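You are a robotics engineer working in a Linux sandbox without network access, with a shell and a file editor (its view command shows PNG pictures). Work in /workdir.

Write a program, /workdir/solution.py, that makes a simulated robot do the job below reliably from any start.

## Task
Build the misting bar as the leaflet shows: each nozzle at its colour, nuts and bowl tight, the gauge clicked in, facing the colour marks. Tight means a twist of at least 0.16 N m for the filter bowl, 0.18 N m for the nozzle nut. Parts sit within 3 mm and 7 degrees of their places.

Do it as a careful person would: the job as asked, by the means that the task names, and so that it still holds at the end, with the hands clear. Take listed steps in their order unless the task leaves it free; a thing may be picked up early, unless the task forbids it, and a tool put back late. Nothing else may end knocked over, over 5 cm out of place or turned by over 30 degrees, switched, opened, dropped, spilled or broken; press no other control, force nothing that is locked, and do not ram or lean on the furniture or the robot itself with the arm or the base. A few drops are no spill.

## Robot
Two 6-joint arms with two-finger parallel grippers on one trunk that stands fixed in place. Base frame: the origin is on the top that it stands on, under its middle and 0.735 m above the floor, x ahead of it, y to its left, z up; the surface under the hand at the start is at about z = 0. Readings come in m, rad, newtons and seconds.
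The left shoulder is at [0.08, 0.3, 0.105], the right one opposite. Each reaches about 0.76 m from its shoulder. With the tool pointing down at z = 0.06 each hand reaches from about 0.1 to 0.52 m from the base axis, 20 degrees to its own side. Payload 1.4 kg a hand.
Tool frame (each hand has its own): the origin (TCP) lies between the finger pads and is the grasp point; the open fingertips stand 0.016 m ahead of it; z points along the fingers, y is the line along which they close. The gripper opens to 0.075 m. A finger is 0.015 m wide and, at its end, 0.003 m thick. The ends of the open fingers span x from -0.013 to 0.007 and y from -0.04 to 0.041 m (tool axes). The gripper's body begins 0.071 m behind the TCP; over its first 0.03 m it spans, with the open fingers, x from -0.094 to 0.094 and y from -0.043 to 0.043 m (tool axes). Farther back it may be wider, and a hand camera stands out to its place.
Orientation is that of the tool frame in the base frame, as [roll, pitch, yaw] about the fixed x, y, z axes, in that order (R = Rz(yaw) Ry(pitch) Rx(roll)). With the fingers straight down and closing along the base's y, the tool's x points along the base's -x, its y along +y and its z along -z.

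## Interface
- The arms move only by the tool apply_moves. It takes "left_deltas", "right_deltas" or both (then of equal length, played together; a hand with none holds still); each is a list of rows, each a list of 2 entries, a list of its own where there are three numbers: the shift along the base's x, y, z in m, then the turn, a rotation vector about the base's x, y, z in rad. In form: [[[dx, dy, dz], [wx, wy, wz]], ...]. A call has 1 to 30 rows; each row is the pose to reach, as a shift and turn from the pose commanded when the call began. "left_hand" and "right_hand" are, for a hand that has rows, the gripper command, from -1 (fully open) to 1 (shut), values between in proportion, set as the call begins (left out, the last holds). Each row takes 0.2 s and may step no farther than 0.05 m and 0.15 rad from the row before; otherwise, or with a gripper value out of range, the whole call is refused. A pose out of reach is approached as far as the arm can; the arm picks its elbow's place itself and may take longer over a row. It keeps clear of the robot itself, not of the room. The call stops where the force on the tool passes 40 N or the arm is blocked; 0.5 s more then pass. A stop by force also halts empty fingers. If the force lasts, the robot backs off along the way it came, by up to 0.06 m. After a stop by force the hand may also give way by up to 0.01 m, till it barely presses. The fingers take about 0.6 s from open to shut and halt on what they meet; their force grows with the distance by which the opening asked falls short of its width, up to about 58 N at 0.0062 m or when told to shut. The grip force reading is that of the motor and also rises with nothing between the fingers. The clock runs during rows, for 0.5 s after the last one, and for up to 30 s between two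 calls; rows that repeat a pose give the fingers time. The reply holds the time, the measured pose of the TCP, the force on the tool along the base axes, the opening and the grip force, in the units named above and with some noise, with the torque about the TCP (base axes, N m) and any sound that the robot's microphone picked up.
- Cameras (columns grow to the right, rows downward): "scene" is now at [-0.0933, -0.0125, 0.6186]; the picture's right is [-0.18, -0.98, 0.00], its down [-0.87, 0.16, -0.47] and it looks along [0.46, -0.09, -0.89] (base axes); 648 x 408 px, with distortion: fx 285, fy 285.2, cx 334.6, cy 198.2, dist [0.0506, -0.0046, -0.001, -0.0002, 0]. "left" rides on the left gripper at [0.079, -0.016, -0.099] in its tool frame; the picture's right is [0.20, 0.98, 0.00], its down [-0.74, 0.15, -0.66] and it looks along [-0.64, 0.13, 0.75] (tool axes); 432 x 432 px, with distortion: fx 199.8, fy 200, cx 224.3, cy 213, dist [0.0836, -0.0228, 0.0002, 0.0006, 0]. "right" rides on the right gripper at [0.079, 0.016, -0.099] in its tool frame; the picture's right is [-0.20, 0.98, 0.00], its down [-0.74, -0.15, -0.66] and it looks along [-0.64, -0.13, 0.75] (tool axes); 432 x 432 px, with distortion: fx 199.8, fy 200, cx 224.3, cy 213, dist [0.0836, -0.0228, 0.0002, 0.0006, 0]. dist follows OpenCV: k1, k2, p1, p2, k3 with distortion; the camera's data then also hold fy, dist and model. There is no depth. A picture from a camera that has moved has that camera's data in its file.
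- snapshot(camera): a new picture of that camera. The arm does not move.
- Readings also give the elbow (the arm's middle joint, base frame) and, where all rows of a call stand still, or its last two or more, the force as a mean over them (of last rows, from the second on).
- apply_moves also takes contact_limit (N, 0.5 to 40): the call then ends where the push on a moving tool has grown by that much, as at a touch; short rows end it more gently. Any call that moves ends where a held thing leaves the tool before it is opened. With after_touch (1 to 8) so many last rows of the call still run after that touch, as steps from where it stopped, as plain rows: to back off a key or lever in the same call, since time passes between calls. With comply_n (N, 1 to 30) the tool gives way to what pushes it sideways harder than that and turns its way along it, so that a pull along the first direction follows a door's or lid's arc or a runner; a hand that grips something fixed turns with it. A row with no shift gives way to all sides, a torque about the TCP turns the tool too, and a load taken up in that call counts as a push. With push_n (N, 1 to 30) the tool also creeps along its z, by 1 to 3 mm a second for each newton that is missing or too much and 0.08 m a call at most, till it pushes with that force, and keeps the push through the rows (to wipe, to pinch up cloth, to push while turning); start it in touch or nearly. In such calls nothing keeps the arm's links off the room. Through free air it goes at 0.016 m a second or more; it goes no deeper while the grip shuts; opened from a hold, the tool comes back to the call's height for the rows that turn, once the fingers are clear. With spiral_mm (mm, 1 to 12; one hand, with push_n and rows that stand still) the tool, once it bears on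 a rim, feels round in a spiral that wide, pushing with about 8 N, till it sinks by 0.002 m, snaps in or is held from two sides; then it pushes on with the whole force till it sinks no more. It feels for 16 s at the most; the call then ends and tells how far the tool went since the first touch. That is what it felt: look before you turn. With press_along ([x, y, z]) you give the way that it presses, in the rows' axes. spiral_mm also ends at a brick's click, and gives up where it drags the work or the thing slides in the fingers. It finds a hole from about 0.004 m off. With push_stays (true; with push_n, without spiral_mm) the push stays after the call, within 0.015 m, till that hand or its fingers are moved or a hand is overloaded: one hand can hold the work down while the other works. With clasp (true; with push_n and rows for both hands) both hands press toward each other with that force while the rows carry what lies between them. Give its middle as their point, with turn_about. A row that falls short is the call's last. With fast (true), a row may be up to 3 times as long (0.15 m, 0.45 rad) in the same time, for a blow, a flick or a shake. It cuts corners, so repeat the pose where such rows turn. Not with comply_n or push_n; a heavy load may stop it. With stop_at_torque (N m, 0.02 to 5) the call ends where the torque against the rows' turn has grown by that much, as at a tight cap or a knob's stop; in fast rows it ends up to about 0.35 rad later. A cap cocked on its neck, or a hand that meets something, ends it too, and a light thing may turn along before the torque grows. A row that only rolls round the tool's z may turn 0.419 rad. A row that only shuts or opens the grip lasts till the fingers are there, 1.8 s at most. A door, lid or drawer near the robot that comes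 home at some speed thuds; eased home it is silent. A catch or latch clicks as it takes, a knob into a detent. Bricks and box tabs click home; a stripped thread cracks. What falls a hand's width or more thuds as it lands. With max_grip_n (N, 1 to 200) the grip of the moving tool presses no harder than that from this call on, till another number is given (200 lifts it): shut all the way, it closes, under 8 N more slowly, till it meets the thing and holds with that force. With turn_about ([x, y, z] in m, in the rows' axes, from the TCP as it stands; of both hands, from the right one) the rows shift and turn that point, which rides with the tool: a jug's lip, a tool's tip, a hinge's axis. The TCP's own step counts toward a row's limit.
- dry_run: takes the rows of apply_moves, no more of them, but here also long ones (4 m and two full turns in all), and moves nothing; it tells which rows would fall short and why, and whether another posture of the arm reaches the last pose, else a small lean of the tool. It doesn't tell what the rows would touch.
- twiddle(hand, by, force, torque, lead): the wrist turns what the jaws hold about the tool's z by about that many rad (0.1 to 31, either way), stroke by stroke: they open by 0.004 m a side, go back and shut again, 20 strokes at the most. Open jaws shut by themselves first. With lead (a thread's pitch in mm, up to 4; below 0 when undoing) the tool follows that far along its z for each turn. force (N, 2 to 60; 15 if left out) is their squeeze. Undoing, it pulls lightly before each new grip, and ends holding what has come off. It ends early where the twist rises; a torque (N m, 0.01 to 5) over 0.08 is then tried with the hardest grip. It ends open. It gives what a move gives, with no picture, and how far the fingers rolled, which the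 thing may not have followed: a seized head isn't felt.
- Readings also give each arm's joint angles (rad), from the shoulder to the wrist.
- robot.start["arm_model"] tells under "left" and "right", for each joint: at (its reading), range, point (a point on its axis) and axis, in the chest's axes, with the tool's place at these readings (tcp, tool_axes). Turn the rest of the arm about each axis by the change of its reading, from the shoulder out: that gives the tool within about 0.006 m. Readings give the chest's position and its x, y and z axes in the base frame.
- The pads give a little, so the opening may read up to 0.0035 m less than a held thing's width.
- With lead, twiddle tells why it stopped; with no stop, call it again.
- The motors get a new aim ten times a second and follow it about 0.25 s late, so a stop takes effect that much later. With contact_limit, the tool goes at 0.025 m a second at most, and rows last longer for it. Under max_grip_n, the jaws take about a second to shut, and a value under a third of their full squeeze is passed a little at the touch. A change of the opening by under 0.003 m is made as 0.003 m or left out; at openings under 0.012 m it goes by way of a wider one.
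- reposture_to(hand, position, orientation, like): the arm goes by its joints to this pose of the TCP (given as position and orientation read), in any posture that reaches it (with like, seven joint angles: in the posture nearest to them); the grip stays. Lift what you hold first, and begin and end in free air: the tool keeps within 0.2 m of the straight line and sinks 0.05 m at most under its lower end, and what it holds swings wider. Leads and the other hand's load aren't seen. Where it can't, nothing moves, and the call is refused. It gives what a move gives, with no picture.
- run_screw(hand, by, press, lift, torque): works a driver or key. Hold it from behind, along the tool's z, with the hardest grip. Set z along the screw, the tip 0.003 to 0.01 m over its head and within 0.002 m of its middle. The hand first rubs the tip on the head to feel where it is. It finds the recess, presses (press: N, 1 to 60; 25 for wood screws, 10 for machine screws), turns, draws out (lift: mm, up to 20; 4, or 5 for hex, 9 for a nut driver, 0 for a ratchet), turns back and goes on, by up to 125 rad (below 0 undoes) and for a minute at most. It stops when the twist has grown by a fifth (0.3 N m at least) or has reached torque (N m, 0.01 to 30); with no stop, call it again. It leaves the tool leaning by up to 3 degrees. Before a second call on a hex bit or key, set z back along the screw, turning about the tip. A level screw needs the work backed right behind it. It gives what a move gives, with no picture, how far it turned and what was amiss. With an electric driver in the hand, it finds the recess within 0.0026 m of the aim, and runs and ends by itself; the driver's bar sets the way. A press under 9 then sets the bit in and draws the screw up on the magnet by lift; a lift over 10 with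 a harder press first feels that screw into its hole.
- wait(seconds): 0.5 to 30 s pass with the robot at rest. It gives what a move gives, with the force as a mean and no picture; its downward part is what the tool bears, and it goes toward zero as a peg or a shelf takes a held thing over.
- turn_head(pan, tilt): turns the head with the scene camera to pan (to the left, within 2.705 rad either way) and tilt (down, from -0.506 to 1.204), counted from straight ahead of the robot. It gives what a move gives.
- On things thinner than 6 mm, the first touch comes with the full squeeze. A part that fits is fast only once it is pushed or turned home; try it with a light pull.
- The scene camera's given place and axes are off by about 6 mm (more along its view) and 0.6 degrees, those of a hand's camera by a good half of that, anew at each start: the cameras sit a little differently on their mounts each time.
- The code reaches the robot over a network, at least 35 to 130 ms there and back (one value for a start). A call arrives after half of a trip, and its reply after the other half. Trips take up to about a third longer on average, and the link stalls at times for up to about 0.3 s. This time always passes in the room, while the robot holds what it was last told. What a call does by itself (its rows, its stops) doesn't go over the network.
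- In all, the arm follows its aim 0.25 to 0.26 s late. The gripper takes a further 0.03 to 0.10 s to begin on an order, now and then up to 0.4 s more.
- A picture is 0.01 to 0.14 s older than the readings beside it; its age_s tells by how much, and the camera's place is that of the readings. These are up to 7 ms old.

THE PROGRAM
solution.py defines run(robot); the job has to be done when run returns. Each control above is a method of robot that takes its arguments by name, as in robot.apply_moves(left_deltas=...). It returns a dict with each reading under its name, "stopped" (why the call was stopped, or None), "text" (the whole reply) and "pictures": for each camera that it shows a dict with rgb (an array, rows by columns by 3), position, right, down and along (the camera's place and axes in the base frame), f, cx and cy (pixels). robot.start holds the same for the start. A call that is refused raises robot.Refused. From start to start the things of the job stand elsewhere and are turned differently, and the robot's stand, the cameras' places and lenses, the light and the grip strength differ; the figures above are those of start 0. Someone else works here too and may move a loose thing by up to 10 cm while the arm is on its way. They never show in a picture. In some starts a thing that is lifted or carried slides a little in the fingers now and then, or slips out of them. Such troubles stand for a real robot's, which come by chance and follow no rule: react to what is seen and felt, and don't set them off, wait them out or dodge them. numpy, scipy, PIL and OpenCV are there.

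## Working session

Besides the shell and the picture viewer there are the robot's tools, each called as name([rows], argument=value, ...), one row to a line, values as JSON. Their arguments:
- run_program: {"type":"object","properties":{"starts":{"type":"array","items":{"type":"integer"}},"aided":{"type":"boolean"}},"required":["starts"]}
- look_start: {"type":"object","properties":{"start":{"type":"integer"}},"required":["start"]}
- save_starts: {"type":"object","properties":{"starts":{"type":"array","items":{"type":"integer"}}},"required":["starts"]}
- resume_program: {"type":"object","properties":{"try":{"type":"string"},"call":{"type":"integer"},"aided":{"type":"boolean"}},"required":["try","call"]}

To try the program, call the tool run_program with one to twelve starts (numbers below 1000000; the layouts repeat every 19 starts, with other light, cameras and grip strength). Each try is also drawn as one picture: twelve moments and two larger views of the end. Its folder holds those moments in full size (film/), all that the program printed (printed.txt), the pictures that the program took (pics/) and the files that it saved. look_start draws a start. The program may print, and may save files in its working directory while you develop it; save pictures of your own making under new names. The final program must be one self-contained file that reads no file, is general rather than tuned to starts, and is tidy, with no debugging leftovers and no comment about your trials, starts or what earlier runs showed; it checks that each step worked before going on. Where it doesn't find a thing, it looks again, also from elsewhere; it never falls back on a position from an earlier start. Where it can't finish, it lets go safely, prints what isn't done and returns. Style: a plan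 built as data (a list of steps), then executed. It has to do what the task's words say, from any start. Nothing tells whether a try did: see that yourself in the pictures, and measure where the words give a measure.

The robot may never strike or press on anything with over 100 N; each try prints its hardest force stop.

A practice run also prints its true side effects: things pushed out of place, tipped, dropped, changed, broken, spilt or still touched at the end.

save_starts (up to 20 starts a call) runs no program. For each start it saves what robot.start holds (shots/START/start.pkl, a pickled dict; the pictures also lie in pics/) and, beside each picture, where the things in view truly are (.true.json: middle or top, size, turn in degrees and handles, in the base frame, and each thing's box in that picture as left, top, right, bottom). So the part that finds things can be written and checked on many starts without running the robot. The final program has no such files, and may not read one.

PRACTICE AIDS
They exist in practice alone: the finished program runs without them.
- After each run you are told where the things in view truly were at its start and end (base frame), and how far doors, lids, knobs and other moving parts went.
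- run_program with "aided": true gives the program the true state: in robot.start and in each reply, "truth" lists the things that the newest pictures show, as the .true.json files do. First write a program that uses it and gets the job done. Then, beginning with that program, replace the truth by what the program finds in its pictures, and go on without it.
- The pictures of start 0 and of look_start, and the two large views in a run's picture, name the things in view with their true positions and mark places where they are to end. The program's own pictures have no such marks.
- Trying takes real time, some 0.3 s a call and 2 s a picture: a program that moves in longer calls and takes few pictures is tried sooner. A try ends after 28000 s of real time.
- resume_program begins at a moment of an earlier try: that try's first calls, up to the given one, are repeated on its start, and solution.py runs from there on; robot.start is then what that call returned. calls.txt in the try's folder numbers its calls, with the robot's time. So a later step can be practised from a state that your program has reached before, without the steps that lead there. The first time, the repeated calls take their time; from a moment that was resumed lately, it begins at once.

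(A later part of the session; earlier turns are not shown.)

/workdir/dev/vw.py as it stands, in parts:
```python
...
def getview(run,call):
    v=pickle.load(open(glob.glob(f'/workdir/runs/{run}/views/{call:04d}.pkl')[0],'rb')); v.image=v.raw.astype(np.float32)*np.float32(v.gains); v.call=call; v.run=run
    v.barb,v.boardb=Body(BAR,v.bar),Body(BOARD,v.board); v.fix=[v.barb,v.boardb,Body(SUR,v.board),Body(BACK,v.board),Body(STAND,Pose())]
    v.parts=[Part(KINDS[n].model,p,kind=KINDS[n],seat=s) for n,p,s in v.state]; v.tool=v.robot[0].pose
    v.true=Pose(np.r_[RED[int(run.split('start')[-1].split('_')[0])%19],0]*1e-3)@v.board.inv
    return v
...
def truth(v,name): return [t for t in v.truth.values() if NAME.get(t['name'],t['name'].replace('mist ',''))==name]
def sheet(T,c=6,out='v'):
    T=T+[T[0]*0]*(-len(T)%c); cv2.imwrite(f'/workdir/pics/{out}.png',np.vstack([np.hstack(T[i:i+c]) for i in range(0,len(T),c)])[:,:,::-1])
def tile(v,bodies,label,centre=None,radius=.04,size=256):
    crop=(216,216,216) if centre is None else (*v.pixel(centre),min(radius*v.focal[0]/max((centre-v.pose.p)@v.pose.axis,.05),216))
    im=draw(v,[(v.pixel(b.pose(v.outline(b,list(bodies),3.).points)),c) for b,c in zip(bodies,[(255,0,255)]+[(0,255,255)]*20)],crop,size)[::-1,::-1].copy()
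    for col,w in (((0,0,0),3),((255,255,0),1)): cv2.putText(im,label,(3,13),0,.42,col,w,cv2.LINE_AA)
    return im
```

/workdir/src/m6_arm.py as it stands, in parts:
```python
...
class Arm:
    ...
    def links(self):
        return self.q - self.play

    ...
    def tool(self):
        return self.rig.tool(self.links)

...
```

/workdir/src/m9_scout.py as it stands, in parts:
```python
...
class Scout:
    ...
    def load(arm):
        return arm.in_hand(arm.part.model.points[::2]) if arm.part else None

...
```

```bash
cd /workdir/runs; for a in 71:378:408 70:118:182; do IFS=: read s a b <<< "$a"; echo "== $s"; awk -v a=$a -v b=$b '{n=substr($1,2)+0; if(n>=a&&n<=b)print}' 019_start$s/log.txt | grep -v "   sight\|cal \|there" | cut -c1-150 | grep -v "scrub along.*drag -\?[0-9]* [0-9.]* x" | awk 'NR<=50' ; done
```

```text
== 71
[379 744s c110]    trim [-2.1 -7.9] [3, 4] [-2.6 -7.4] [3, 4] [-2.4 -7.3] [3, 4] [-2.3 -7.2]
[382 746s c110] held 0.70 [ 0.  -0.   0.1] [0.1 0.2 0. ] red nozzle [379.3  -1.9 109.5] tip 3 | err [ 3.3 -0.9 -1.5] tilt 3 yaw -130.0 true [376.  -1.
[382 746s c111]   line up [-2.8 -6.9] 11.2 tip 3.1
[385 756s c111]    trim [-2.8 -6.9] [3, 4] [-2.9 -7. ] [3, 4] [-2.9 -6.7] [3, 4] [-2.9 -6.6]
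[388 758s c111] held 0.72 [ 0. -0. -0.] [0.  0.1 0. ] red nozzle [379.5  -2.2 109.2] tip 3 | err [ 3.5 -1.2 -1.8] tilt 3 yaw -130.0 true [376.  -1. 11
[388 758s c111]   line up [-3.  -6.7] 11.1 tip 3.0
[388 758s c111]   tap 0
[389 760s c111]     sink 15.8 0.8 0.5
[390 761s c111]     sink 14.2 0.6 1.4
[391 762s c111]     sink 12.4 1.4 2.1
[391 762s c111]   sunk -7.6 [ 3.2 12.9  7.6] bearing 2.1 False
[393 765s c111]     sink 3.5 0.7 0.0
[394 766s c111]     sink 3.1 -0.4 1.3
[394 766s c111]     scrub along 0.9 across 2.0 z 0.1 drag -18 1.3 0.0
[395 768s c111]     scrub along 1.5 across 6.9 z -1.4 drag 2 0.0 5.6753422079670495
[396 770s c111]     scrub along 6.4 across -1.1 z -3.5 drag -3 -0.3 -5.06415150864752
[397 772s c111]     sink 5.3 0.3 0.1
[398 773s c111]     sink 1.5 -0.5 0.6
[399 774s c111]     sink 0.4 0.4 0.6
[399 774s c111]   sunk 4.4 [ 8.9 15.5 -4.4] bearing 0.6 True
[400 774s c111] held 0.73 [ 0.   0.1 -0. ] [-0.2 -0.1 -0. ] red nozzle [385.7   4.9  93.9] tip 4 | err [ 1.7 -0.1 -2.1] tilt 4 yaw -131.0 true [384.  
[403 777s c112] inspect 1 -0.46 [-0.4  0.1 -0.6] True red nozzle [375.5  -7.9  94.6] tip 0 | err [ -8.5 -12.9  -1.4] tilt 4 yaw -131.0 true [384.   5.
[405 781s c113] inspect 1 -0.46 [-0.4  0.1 -0.6] True red nozzle [375.5  -7.9  94.6] tip 0 | err [ -8.5 -12.9  -1.4] tilt 4 yaw -131.0 true [384.   5.
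[407 787s c114] inspect 2 -0.48 [-0.3  0.1  0.2] True red nozzle [375.7  -7.9  95.4] tip 0 | err [ -8.3 -12.9  -0.6] tilt 4 yaw -131.0 true [384.   5.
[407 787s c114] !!! the red nozzle is not in its place
[407 787s c114] ===== red nozzle on its strainer
== 70
[118 255s c62]     scrub along 1.5 across 1.9 z -0.1 drag 24 0.6 1.7260217289470048
[119 257s c62]     scrub along 1.7 across 0.9 z -0.1 drag 31 1.7 -1.571912646005308
[121 260s c62] held 0.75 [-1.1  0.5  0.5] [-0.8 -2.4  0.2] bowl [374.4 318.8 107.1] tip 1 | err [-0.6 -1.2  0.1] tilt 0 yaw -96.0 true [375. 320. 107.
[121 260s c62]   touch [-0.2 -0.4 -1.5] [-1.  -0.6  1.5]
[124 263s c62] held 0.77 [ 0.4 -0.1 -0.1] [ 0.1  0.7 -0.1] bowl [376.  319.6 112.7] tip 1 | err [ 1.  -0.4 -0.3] tilt 1 yaw -96.0 true [375. 320. 113.
[124 263s c63]   line up [0.4 0.6] 4.7 tip 0.7
[125 266s c63]    trim [0.4 0.6] [4, 5] [0.1 0.1] [0.1 0.1]
[126 266s c63] held 0.76 [-0.   0.   0.1] [0. 0. 0.] bowl [375.9 320.2 112.9] tip 1 | err [ 0.9  0.2 -0.1] tilt 1 yaw -95.0 true [375. 320. 113.]
[126 266s c63]   line up [0.3 0.5] 4.6 tip 0.6
[126 266s c63]   tap 1
[127 268s c63]     sink 6.9 0.5 0.5
[128 269s c63]     sink 3.2 -0.4 1.3
[129 270s c63]     sink 2.9 -0.0 3.9
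[129 270s c63]   sunk 1.8 [-0.5 -0.5 -1.8] bearing 3.9 False
[131 273s c63]     sink 3.3 -0.6 1.4
[131 273s c63]     scrub along 0.2 across 0.1 z 0.3 drag -12 1.4 0.0
[132 275s c63]     scrub along 0.4 across 1.3 z 0.2 drag 3 0.5 1.7561021848404563
[133 278s c63]     scrub along 0.4 across 0.3 z 0.2 drag 10 1.6 -1.0783083591125608
[134 280s c63]     scrub along 1.0 across 1.3 z 0.1 drag 16 1.3 2.1566167182251217
[135 282s c63]     scrub along 1.3 across -0.6 z 0.0 drag 20 0.8 -1.571249323278303
[136 285s c63]     scrub along 1.8 across 0.7 z 0.1 drag 24 1.3 1.324778841195432
[137 287s c63]     scrub along 2.1 across -0.4 z 0.2 drag 30 1.4 -1.8177198053611743
[139 290s c63] held 0.76 [-0.7 -0.1 -0. ] [ 0.3 -1.1 -0. ] bowl [374.3 319.1 107. ] tip 1 | err [-0.7 -0.9 -0. ] tilt 0 yaw -94.0 true [375. 320. 107.
[139 290s c64]   touch [-0.2 -0.4 -1.5] [-1.  -0.7  1.5]
[142 292s c64] held 0.75 [ 0.3 -0.1 -0.1] [ 0.1  0.5 -0.1] bowl [375.8 319.3 114.5] tip 1 | err [ 0.8 -0.7  0.5] tilt 1 yaw -94.0 true [375. 320. 114.
[142 292s c64]   line up [-0.6 -1.1] 6.0 tip 0.9
[145 302s c64]    trim [-0.6 -1.1] [3, 5] [-0.8 -0.2] [3, 5] [1.5 0.1] [3] [1.2 0.1]
[146 302s c64] held 0.75 [-0.2  0.  -0. ] [-0.1 -0.4  0. ] bowl [374.  318.3 114.6] tip 1 | err [ 1.  -0.7  0.6] tilt 1 yaw -93.0 true [373. 319. 114.
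[146 302s c64]   line up [1.2 0.1] 6.0 tip 0.8
[147 306s c64]    trim [1.2 0.1] [3] [0.2 0. ] [0.2 0. ]
[148 306s c64] held 0.75 [-0.1  0.   0. ] [-0.1 -0.2  0. ] bowl [374.4 318.7 114.7] tip 1 | err [ 0.4 -0.3  0.7] tilt 1 yaw -93.0 true [374. 319. 114.
[148 306s c65]   line up [ 0.3 -0.1] 6.0 tip 1.1
[148 306s c65]   tap 2
[149 307s c65]     sink 8.0 0.1 0.7
[150 309s c65]     sink 4.2 0.8 0.6
[151 310s c65]     sink 3.9 0.6 3.4
[151 310s c65]   sunk 0.8 [ 0.2 -1.1 -0.8] bearing 3.4 False
[153 313s c65]     sink 3.1 -0.4 1.5
[153 313s c65]     scrub along 0.0 across -0.0 z 0.1 drag -13 1.5 0.0
[154 315s c65]     scrub along 0.4 across 0.1 z -0.2 drag 5 0.8 1.4182995741511049
[155 317s c65]     scrub along 0.6 across -0.9 z -0.1 drag 11 1.4 -1.3874669747130375
[156 320s c65]     scrub along 1.3 across 0.4 z 0.1 drag 14 1.0 2.0041189634743874
[157 322s c65]     scrub along 1.1 across -1.2 z 0.2 drag 20 1.1 -1.35663437527497
[158 325s c65]     scrub along 2.0 across 0.1 z 0.3 drag 22 1.0 1.788290767407915
[159 327s c65]     scrub along 1.8 across -1.2 z 0.2 drag 30 1.5 -1.4182995741511049
[161 329s c65] held 0.71 [-0.7  0.1  1.3] [ 0.3 -1.2  0. ] bowl [374.2 319.2 106.8] tip 0 | err [-0.8 -0.8 -0.2] tilt 0 yaw -89.0 true [375. 320. 107.
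[161 329s c65]   touch [ 0.  -0.  -1.6] [-1.  -0.7  1.6]
[164 332s c65] held 0.73 [ 0.5 -0.3 -0.1] [ 0.3  0.8 -0.1] bowl [375.8 319.1 113.7] tip 1 | err [ 0.8 -0.9 -0.3] tilt 1 yaw -89.0 true [375. 320. 114.
[164 332s c66]   line up [2.2 0.5] 5.5 tip 0.9
[165 336s c66]    trim [2.2 0.5] [3, 5] [ 0.3 -0.1] [ 0.3 -0.1]
```

```bash
cd /workdir/runs; grep -n "PORT_TOP" ../src/m3*.py | head -3; for d in 018_start* 019_start*; do awk -v d=$d '/=====/{on=($0~/bowl screwed/)} on&&/sunk/{s=s" "$5"/"$(NF-1)} on&&/inspect/{s=s" I:"$NF} END{if(s)print d,s}' $d/log.txt | cut -c1-200; done; awk '{n=substr($1,2)+0; if(n>=366&&n<=379)print}' 019_start71/log.txt | grep -v "   sight\|cal \|there" | cut -c1-170
python3 - <<E
import pickle,numpy as np
np.set_printoptions(precision=3,suppress=True,linewidth=200)
for r in pickle.load(open('/workdir/runs/019_start71/rec.pkl','rb')):
    if 374<=r[0]<=381: print(r[0],r[1],r[2],r[3],r[4])
E
grep -n "LIMITS =" -A2 ../src/m1*.py
```

```text
7:PORT_TOP, GAUGE_Y, GAUGE_TOP, FILTER_Y = 79, 60.1, 74.5, 128.1
21:        pieces += lathe([(29.2, 60.8, 30.3, 30, "pipe"), (60.8, PORT_TOP, 18.9, 18.9, "pipe"),
22:                         (PORT_TOP, PORT_TOP + 0.05, 12.1, 12.1, "bore")], (0, y, 0))
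019_start57  2.5/2.3 2.8/2.8 I:107.] I:107.] I:107.]
019_start58  2.5/2.3 2.4/2.3 I:107.]
019_start59  1.8/2.3 2.2/3.0 I:107.]
019_start60  1.2/3.8 1.5/4.4 I:107.] I:107.]
019_start62  1.9/-2.6 2.1/2.1 I:107.]
019_start66  0.2/3.8 0.3/2.3 I:107.]
019_start67  0.5/3.5 0.5/3.5 I:107.]
019_start70  1.4/3.9 1.8/3.9 0.8/3.4 0.9/4.7 -0.4/3.6 -0.6/4.5 2.3/2.5 2.2/4.1 0.6/5.2 0.3/4.5 I:107.]
019_start71  1.2/2.8 1.3/3.0 I:107.]
019_start72  2.2/3.0 2.3/2.4 I:107.]
019_start73  2.2/2.7 2.7/2.8 I:107.]
019_start74  0.9/2.9 0.9/2.7 I:107.]
[366 721s c108] last 0.64 red nozzle [ 218.1 -336.9   25.2] tip 1 | err [1.1 0.1 0.2] tilt 0 yaw -74.0 true [ 217. -337.   25.]
[366 721s c108]    trim [-0.1  0.8] [-0.1  0.8]
[367 723s c108]     sink 2.7 -0.1 0.7
[368 724s c108]     sink -0.2 -0.3 0.8
[368 724s c108] pick at [-0.3 -0.6 -0.2] [-0.4 -0.  -0.1]
[369 725s c108] gripped 0.0109 0.0117
[371 727s c108]    doubt hold 0.67 0.6
[371 727s c109] held 0.67 [ 0.3 -0.3 -0.4] [ 0.2 -0.   0. ] red nozzle [ 219.2 -338.2   55.5] tip 1 | err [ 1.2 -0.2  0.5] tilt 2 yaw -75.0 true [ 218. -338.   55.]
[373 732s c110] held 0.72 [ 0.4  0.2 -0.1] [-0.2  0.7 -0. ] red nozzle [374.3  -6.4 114.5] tip 3 | err [ 2.3 -0.4 -1.5] tilt 3 yaw -130.0 true [372.  -6. 116.]
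[373 732s c110]   over [-1.5  1.1 -0. ] turn 0.9 lean 0 tool 10
[376 734s c110] held 0.72 [-0.2 -0.1 -0. ] [ 0.1 -0.6  0. ] red nozzle [378.6  -1.  109.5] tip 3 | err [ 2.6 -1.  -2.5] tilt 3 yaw -130.0 true [376.   0. 112.]
[376 734s c110]   line up [-2.1 -7.9] 11.3 tip 3.2
[379 744s c110]    trim [-2.1 -7.9] [3, 4] [-2.6 -7.4] [3, 4] [-2.4 -7.3] [3, 4] [-2.3 -7.2]
374 right [0.597 0.576 1.182 1.36  1.422 1.628] [0.597 0.541 1.18  1.336 1.404 1.631] [-2.5 -2.1  1.8]
375 right [0.597 0.541 1.18  1.336 1.404 1.631] [0.596 0.539 1.18  1.333 1.402 1.632] [1.1 1.2 0.9]
377 right [0.593 0.537 1.183 1.358 1.433 1.627] [0.595 0.541 1.176 1.339 1.409 1.631] [-0.6 -0.3  0.1]
378 right [0.595 0.541 1.176 1.364 1.435 1.631] [0.596 0.54  1.177 1.34  1.411 1.63 ] [-2.2 -0.3 -1.1]
379 right [0.596 0.54  1.177 1.364 1.437 1.63 ] [0.597 0.54  1.176 1.34  1.413 1.63 ] [0.4 0.4 1. ]
380 right [0.597 0.577 1.176 1.34  1.413 1.63 ] [0.597 0.541 1.178 1.335 1.409 1.631] [-1.9 -1.   2.9]
381 right [0.597 0.541 1.178 1.335 1.409 1.631] [0.597 0.539 1.178 1.335 1.409 1.632] [-0.5  0.6  1.5]
95:LIMITS = np.array([[-2.5, 2.5], [-1.536, 2.059], [0.45, 3.054], [-1.536, 1.536], [0.3, 2.84], [-2.059, 2.059]])
96-UPPER_ARM, FOREARM, WRIST = 0.264, np.array([0.245, 0, 0.06]), 0.074
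97-FLANGE = np.array([[0, 0, 1.0], [0, 1, 0], [-1, 0, 0]])awk: fatal: cannot open file `018_start22/log.txt' for reading: No such file or directory
```

```bash
cd /workdir; cat > /tmp/a.py <<E
import sys; sys.path.insert(0,'/workdir/dev')
from vw import *
T=[]
for c in (373,376,388,400):
    v=getview('019_start71',c); T.append(tile(v,[],str(c),None,size=400))
    print(c,v.links.round(3),mm(v.tool.p),[(t['name'],t['centre']) for t in v.truth.values() if 'nozzle' in t['name'] and 'nut' not in t['name']])
sheet(T,4)
for r in pickle.load(open('/workdir/runs/019_start71/rec.pkl','rb')):
    if 371<=r[0]<=373 or 389<=r[0]<=392: print(r[0],r[1],r[2],r[3],r[4])
E
python3 /tmp/a.py
```

```text
373 [0.594 0.521 1.183 1.36  1.424 1.627] [370.5 -13.2 130.4] [('red mist nozzle', [0.372, -0.006, 0.116]), ('yellow mist nozzle', [0.268, -0.232, 0.025]), ('green mist nozzle', [0.207, -0.401, 0.017]), ('blue mist nozzle', [0.207, -0.258, 0.017])]
376 [0.591 0.538 1.183 1.333 1.403 1.625] [374.9  -8.1 125.3] [('red mist nozzle', [0.376, 0.0, 0.112]), ('yellow mist nozzle', [0.268, -0.232, 0.025]), ('green mist nozzle', [0.207, -0.401, 0.017]), ('blue mist nozzle', [0.207, -0.258, 0.017])]
388 [0.591 0.538 1.181 1.335 1.412 1.626] [375.8  -9.1 125.2] [('red mist nozzle', [0.376, -0.001, 0.111]), ('yellow mist nozzle', [0.268, -0.232, 0.025]), ('green mist nozzle', [0.207, -0.401, 0.017]), ('blue mist nozzle', [0.207, -0.258, 0.017])]
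400 [0.584 0.582 1.183 1.296 1.378 1.626] [382.4  -2.5 109.7] [('red mist nozzle', [0.384, 0.005, 0.096]), ('yellow mist nozzle', [0.268, -0.232, 0.025]), ('green mist nozzle', [0.207, -0.401, 0.017]), ('blue mist nozzle', [0.207, -0.258, 0.017])]
372 right [0.603 0.548 1.162 1.374 1.41  1.646] [0.599 0.522 1.18  1.361 1.421 1.632] [-5.4 -3.6 -2.6]
389 right [0.594 0.566 1.181 1.334 1.41  1.627] [0.596 0.541 1.178 1.333 1.409 1.63 ] [-3.1 -0.9 -0.5]
390 right [0.594 0.577 1.181 1.334 1.41  1.627] [0.596 0.547 1.181 1.329 1.395 1.631] [-4.5 -2.3  1.8]
391 right [0.594 0.588 1.181 1.334 1.41  1.627] [0.596 0.554 1.178 1.323 1.387 1.631] [-3.6 -1.6  2. ]
392 right [0.594 0.528 1.181 1.347 1.41  1.627] [0.596 0.551 1.178 1.324 1.387 1.631] [1.8 1.8 0. ]
```

View /workdir/pics/v.png

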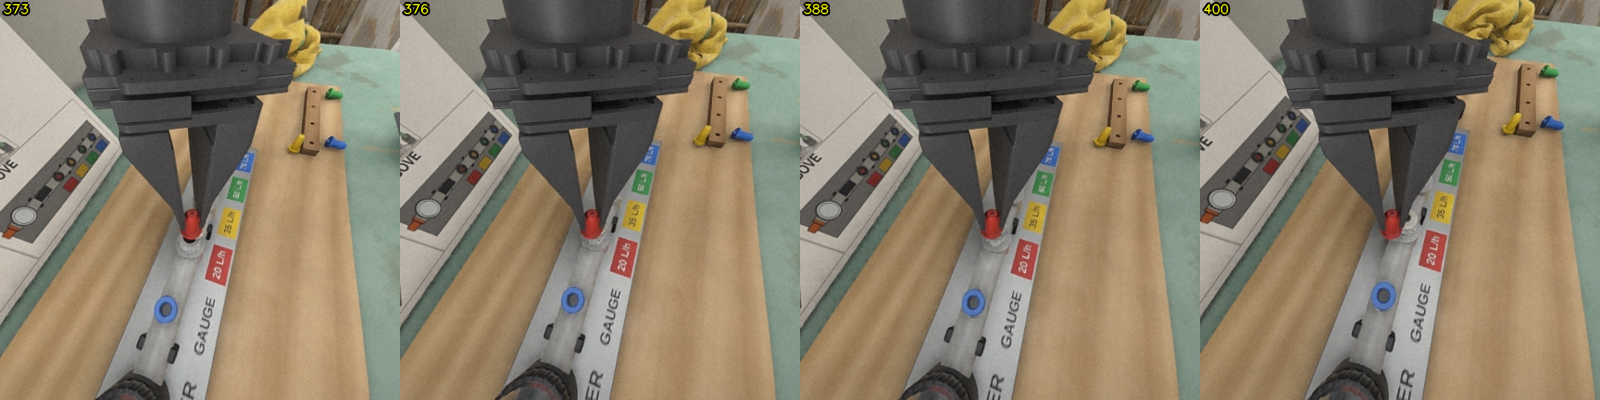

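```bash
cd /workdir; ls runs/019_start71/film runs/019_start71 | head -30; cat > /tmp/a.py <<E
import sys; sys.path.insert(0,'/workdir/dev')
from vw import *
T=[]
for c in (373,376,388,400):
    v=getview('019_start71',c); T.append(tile(v,[],str(c),v.tool.p-0.025*Z,0.04,size=400))
    print(c,[(t['name'][:14],t['centre'],t['tilt']) for t in v.truth.values() if norm(np.array(t['centre'])-v.tool.p)<0.13])
sheet(T,4)
E
python3 /tmp/a.py; grep -n "^37[2-6]\|^ *37[2-6]" runs/019_start71/calls.txt | cut -c1-200
```

```text
runs/019_start71:
calls.txt
ckpt
film
film.png
log.txt
pics
printed.txt
rec.pkl
solution.py
tiles
views

runs/019_start71/film:
00_0s.png
01_55s.png
02_103s.png
03_210s.png
04_330s.png
05_522s.png
06_713s.png
07_989s.png
08_1228s.png
09_1517s.png
10_1780s.png
11_2152s.png
373 [('red mist nozzl', [0.372, -0.006, 0.116], 3), ('thimble strain', [0.374, -0.064, 0.074], 0), ('thimble strain', [0.375, -0.119, 0.074], 0), ('thimble strain', [0.37, -0.012, 0.09], 0), ('misting bar', [0.37, -0.016, 0.044], 0)]
376 [('red mist nozzl', [0.376, 0.0, 0.112], 3), ('thimble strain', [0.374, -0.064, 0.074], 0), ('thimble strain', [0.375, -0.119, 0.074], 0), ('thimble strain', [0.372, -0.009, 0.089], 28), ('misting bar', [0.37, -0.016, 0.044], 0)]
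388 [('red mist nozzl', [0.376, -0.001, 0.111], 3), ('thimble strain', [0.374, -0.064, 0.074], 0), ('thimble strain', [0.375, -0.119, 0.074], 0), ('thimble strain', [0.374, -0.011, 0.089], 29), ('misting bar', [0.37, -0.016, 0.044], 0)]
400 [('filter screen', [0.375, 0.119, 0.095], 0), ('red mist nozzl', [0.384, 0.005, 0.096], 4), ('thimble strain', [0.374, -0.064, 0.074], 0), ('thimble strain', [0.375, -0.12, 0.074], 0), ('thimble strain', [0.375, -0.008, 0.074], 2), ('filter bowl', [0.375, 0.12, 0.099], 0), ('misting bar', [0.37, -0.016, 0.044], 0)]
372:372 731.7 s apply_moves
373:373 731.7 s snapshot
374:374 733.4 s apply_moves
375:375 734.2 s apply_moves
376:376 734.2 s snapshot
```

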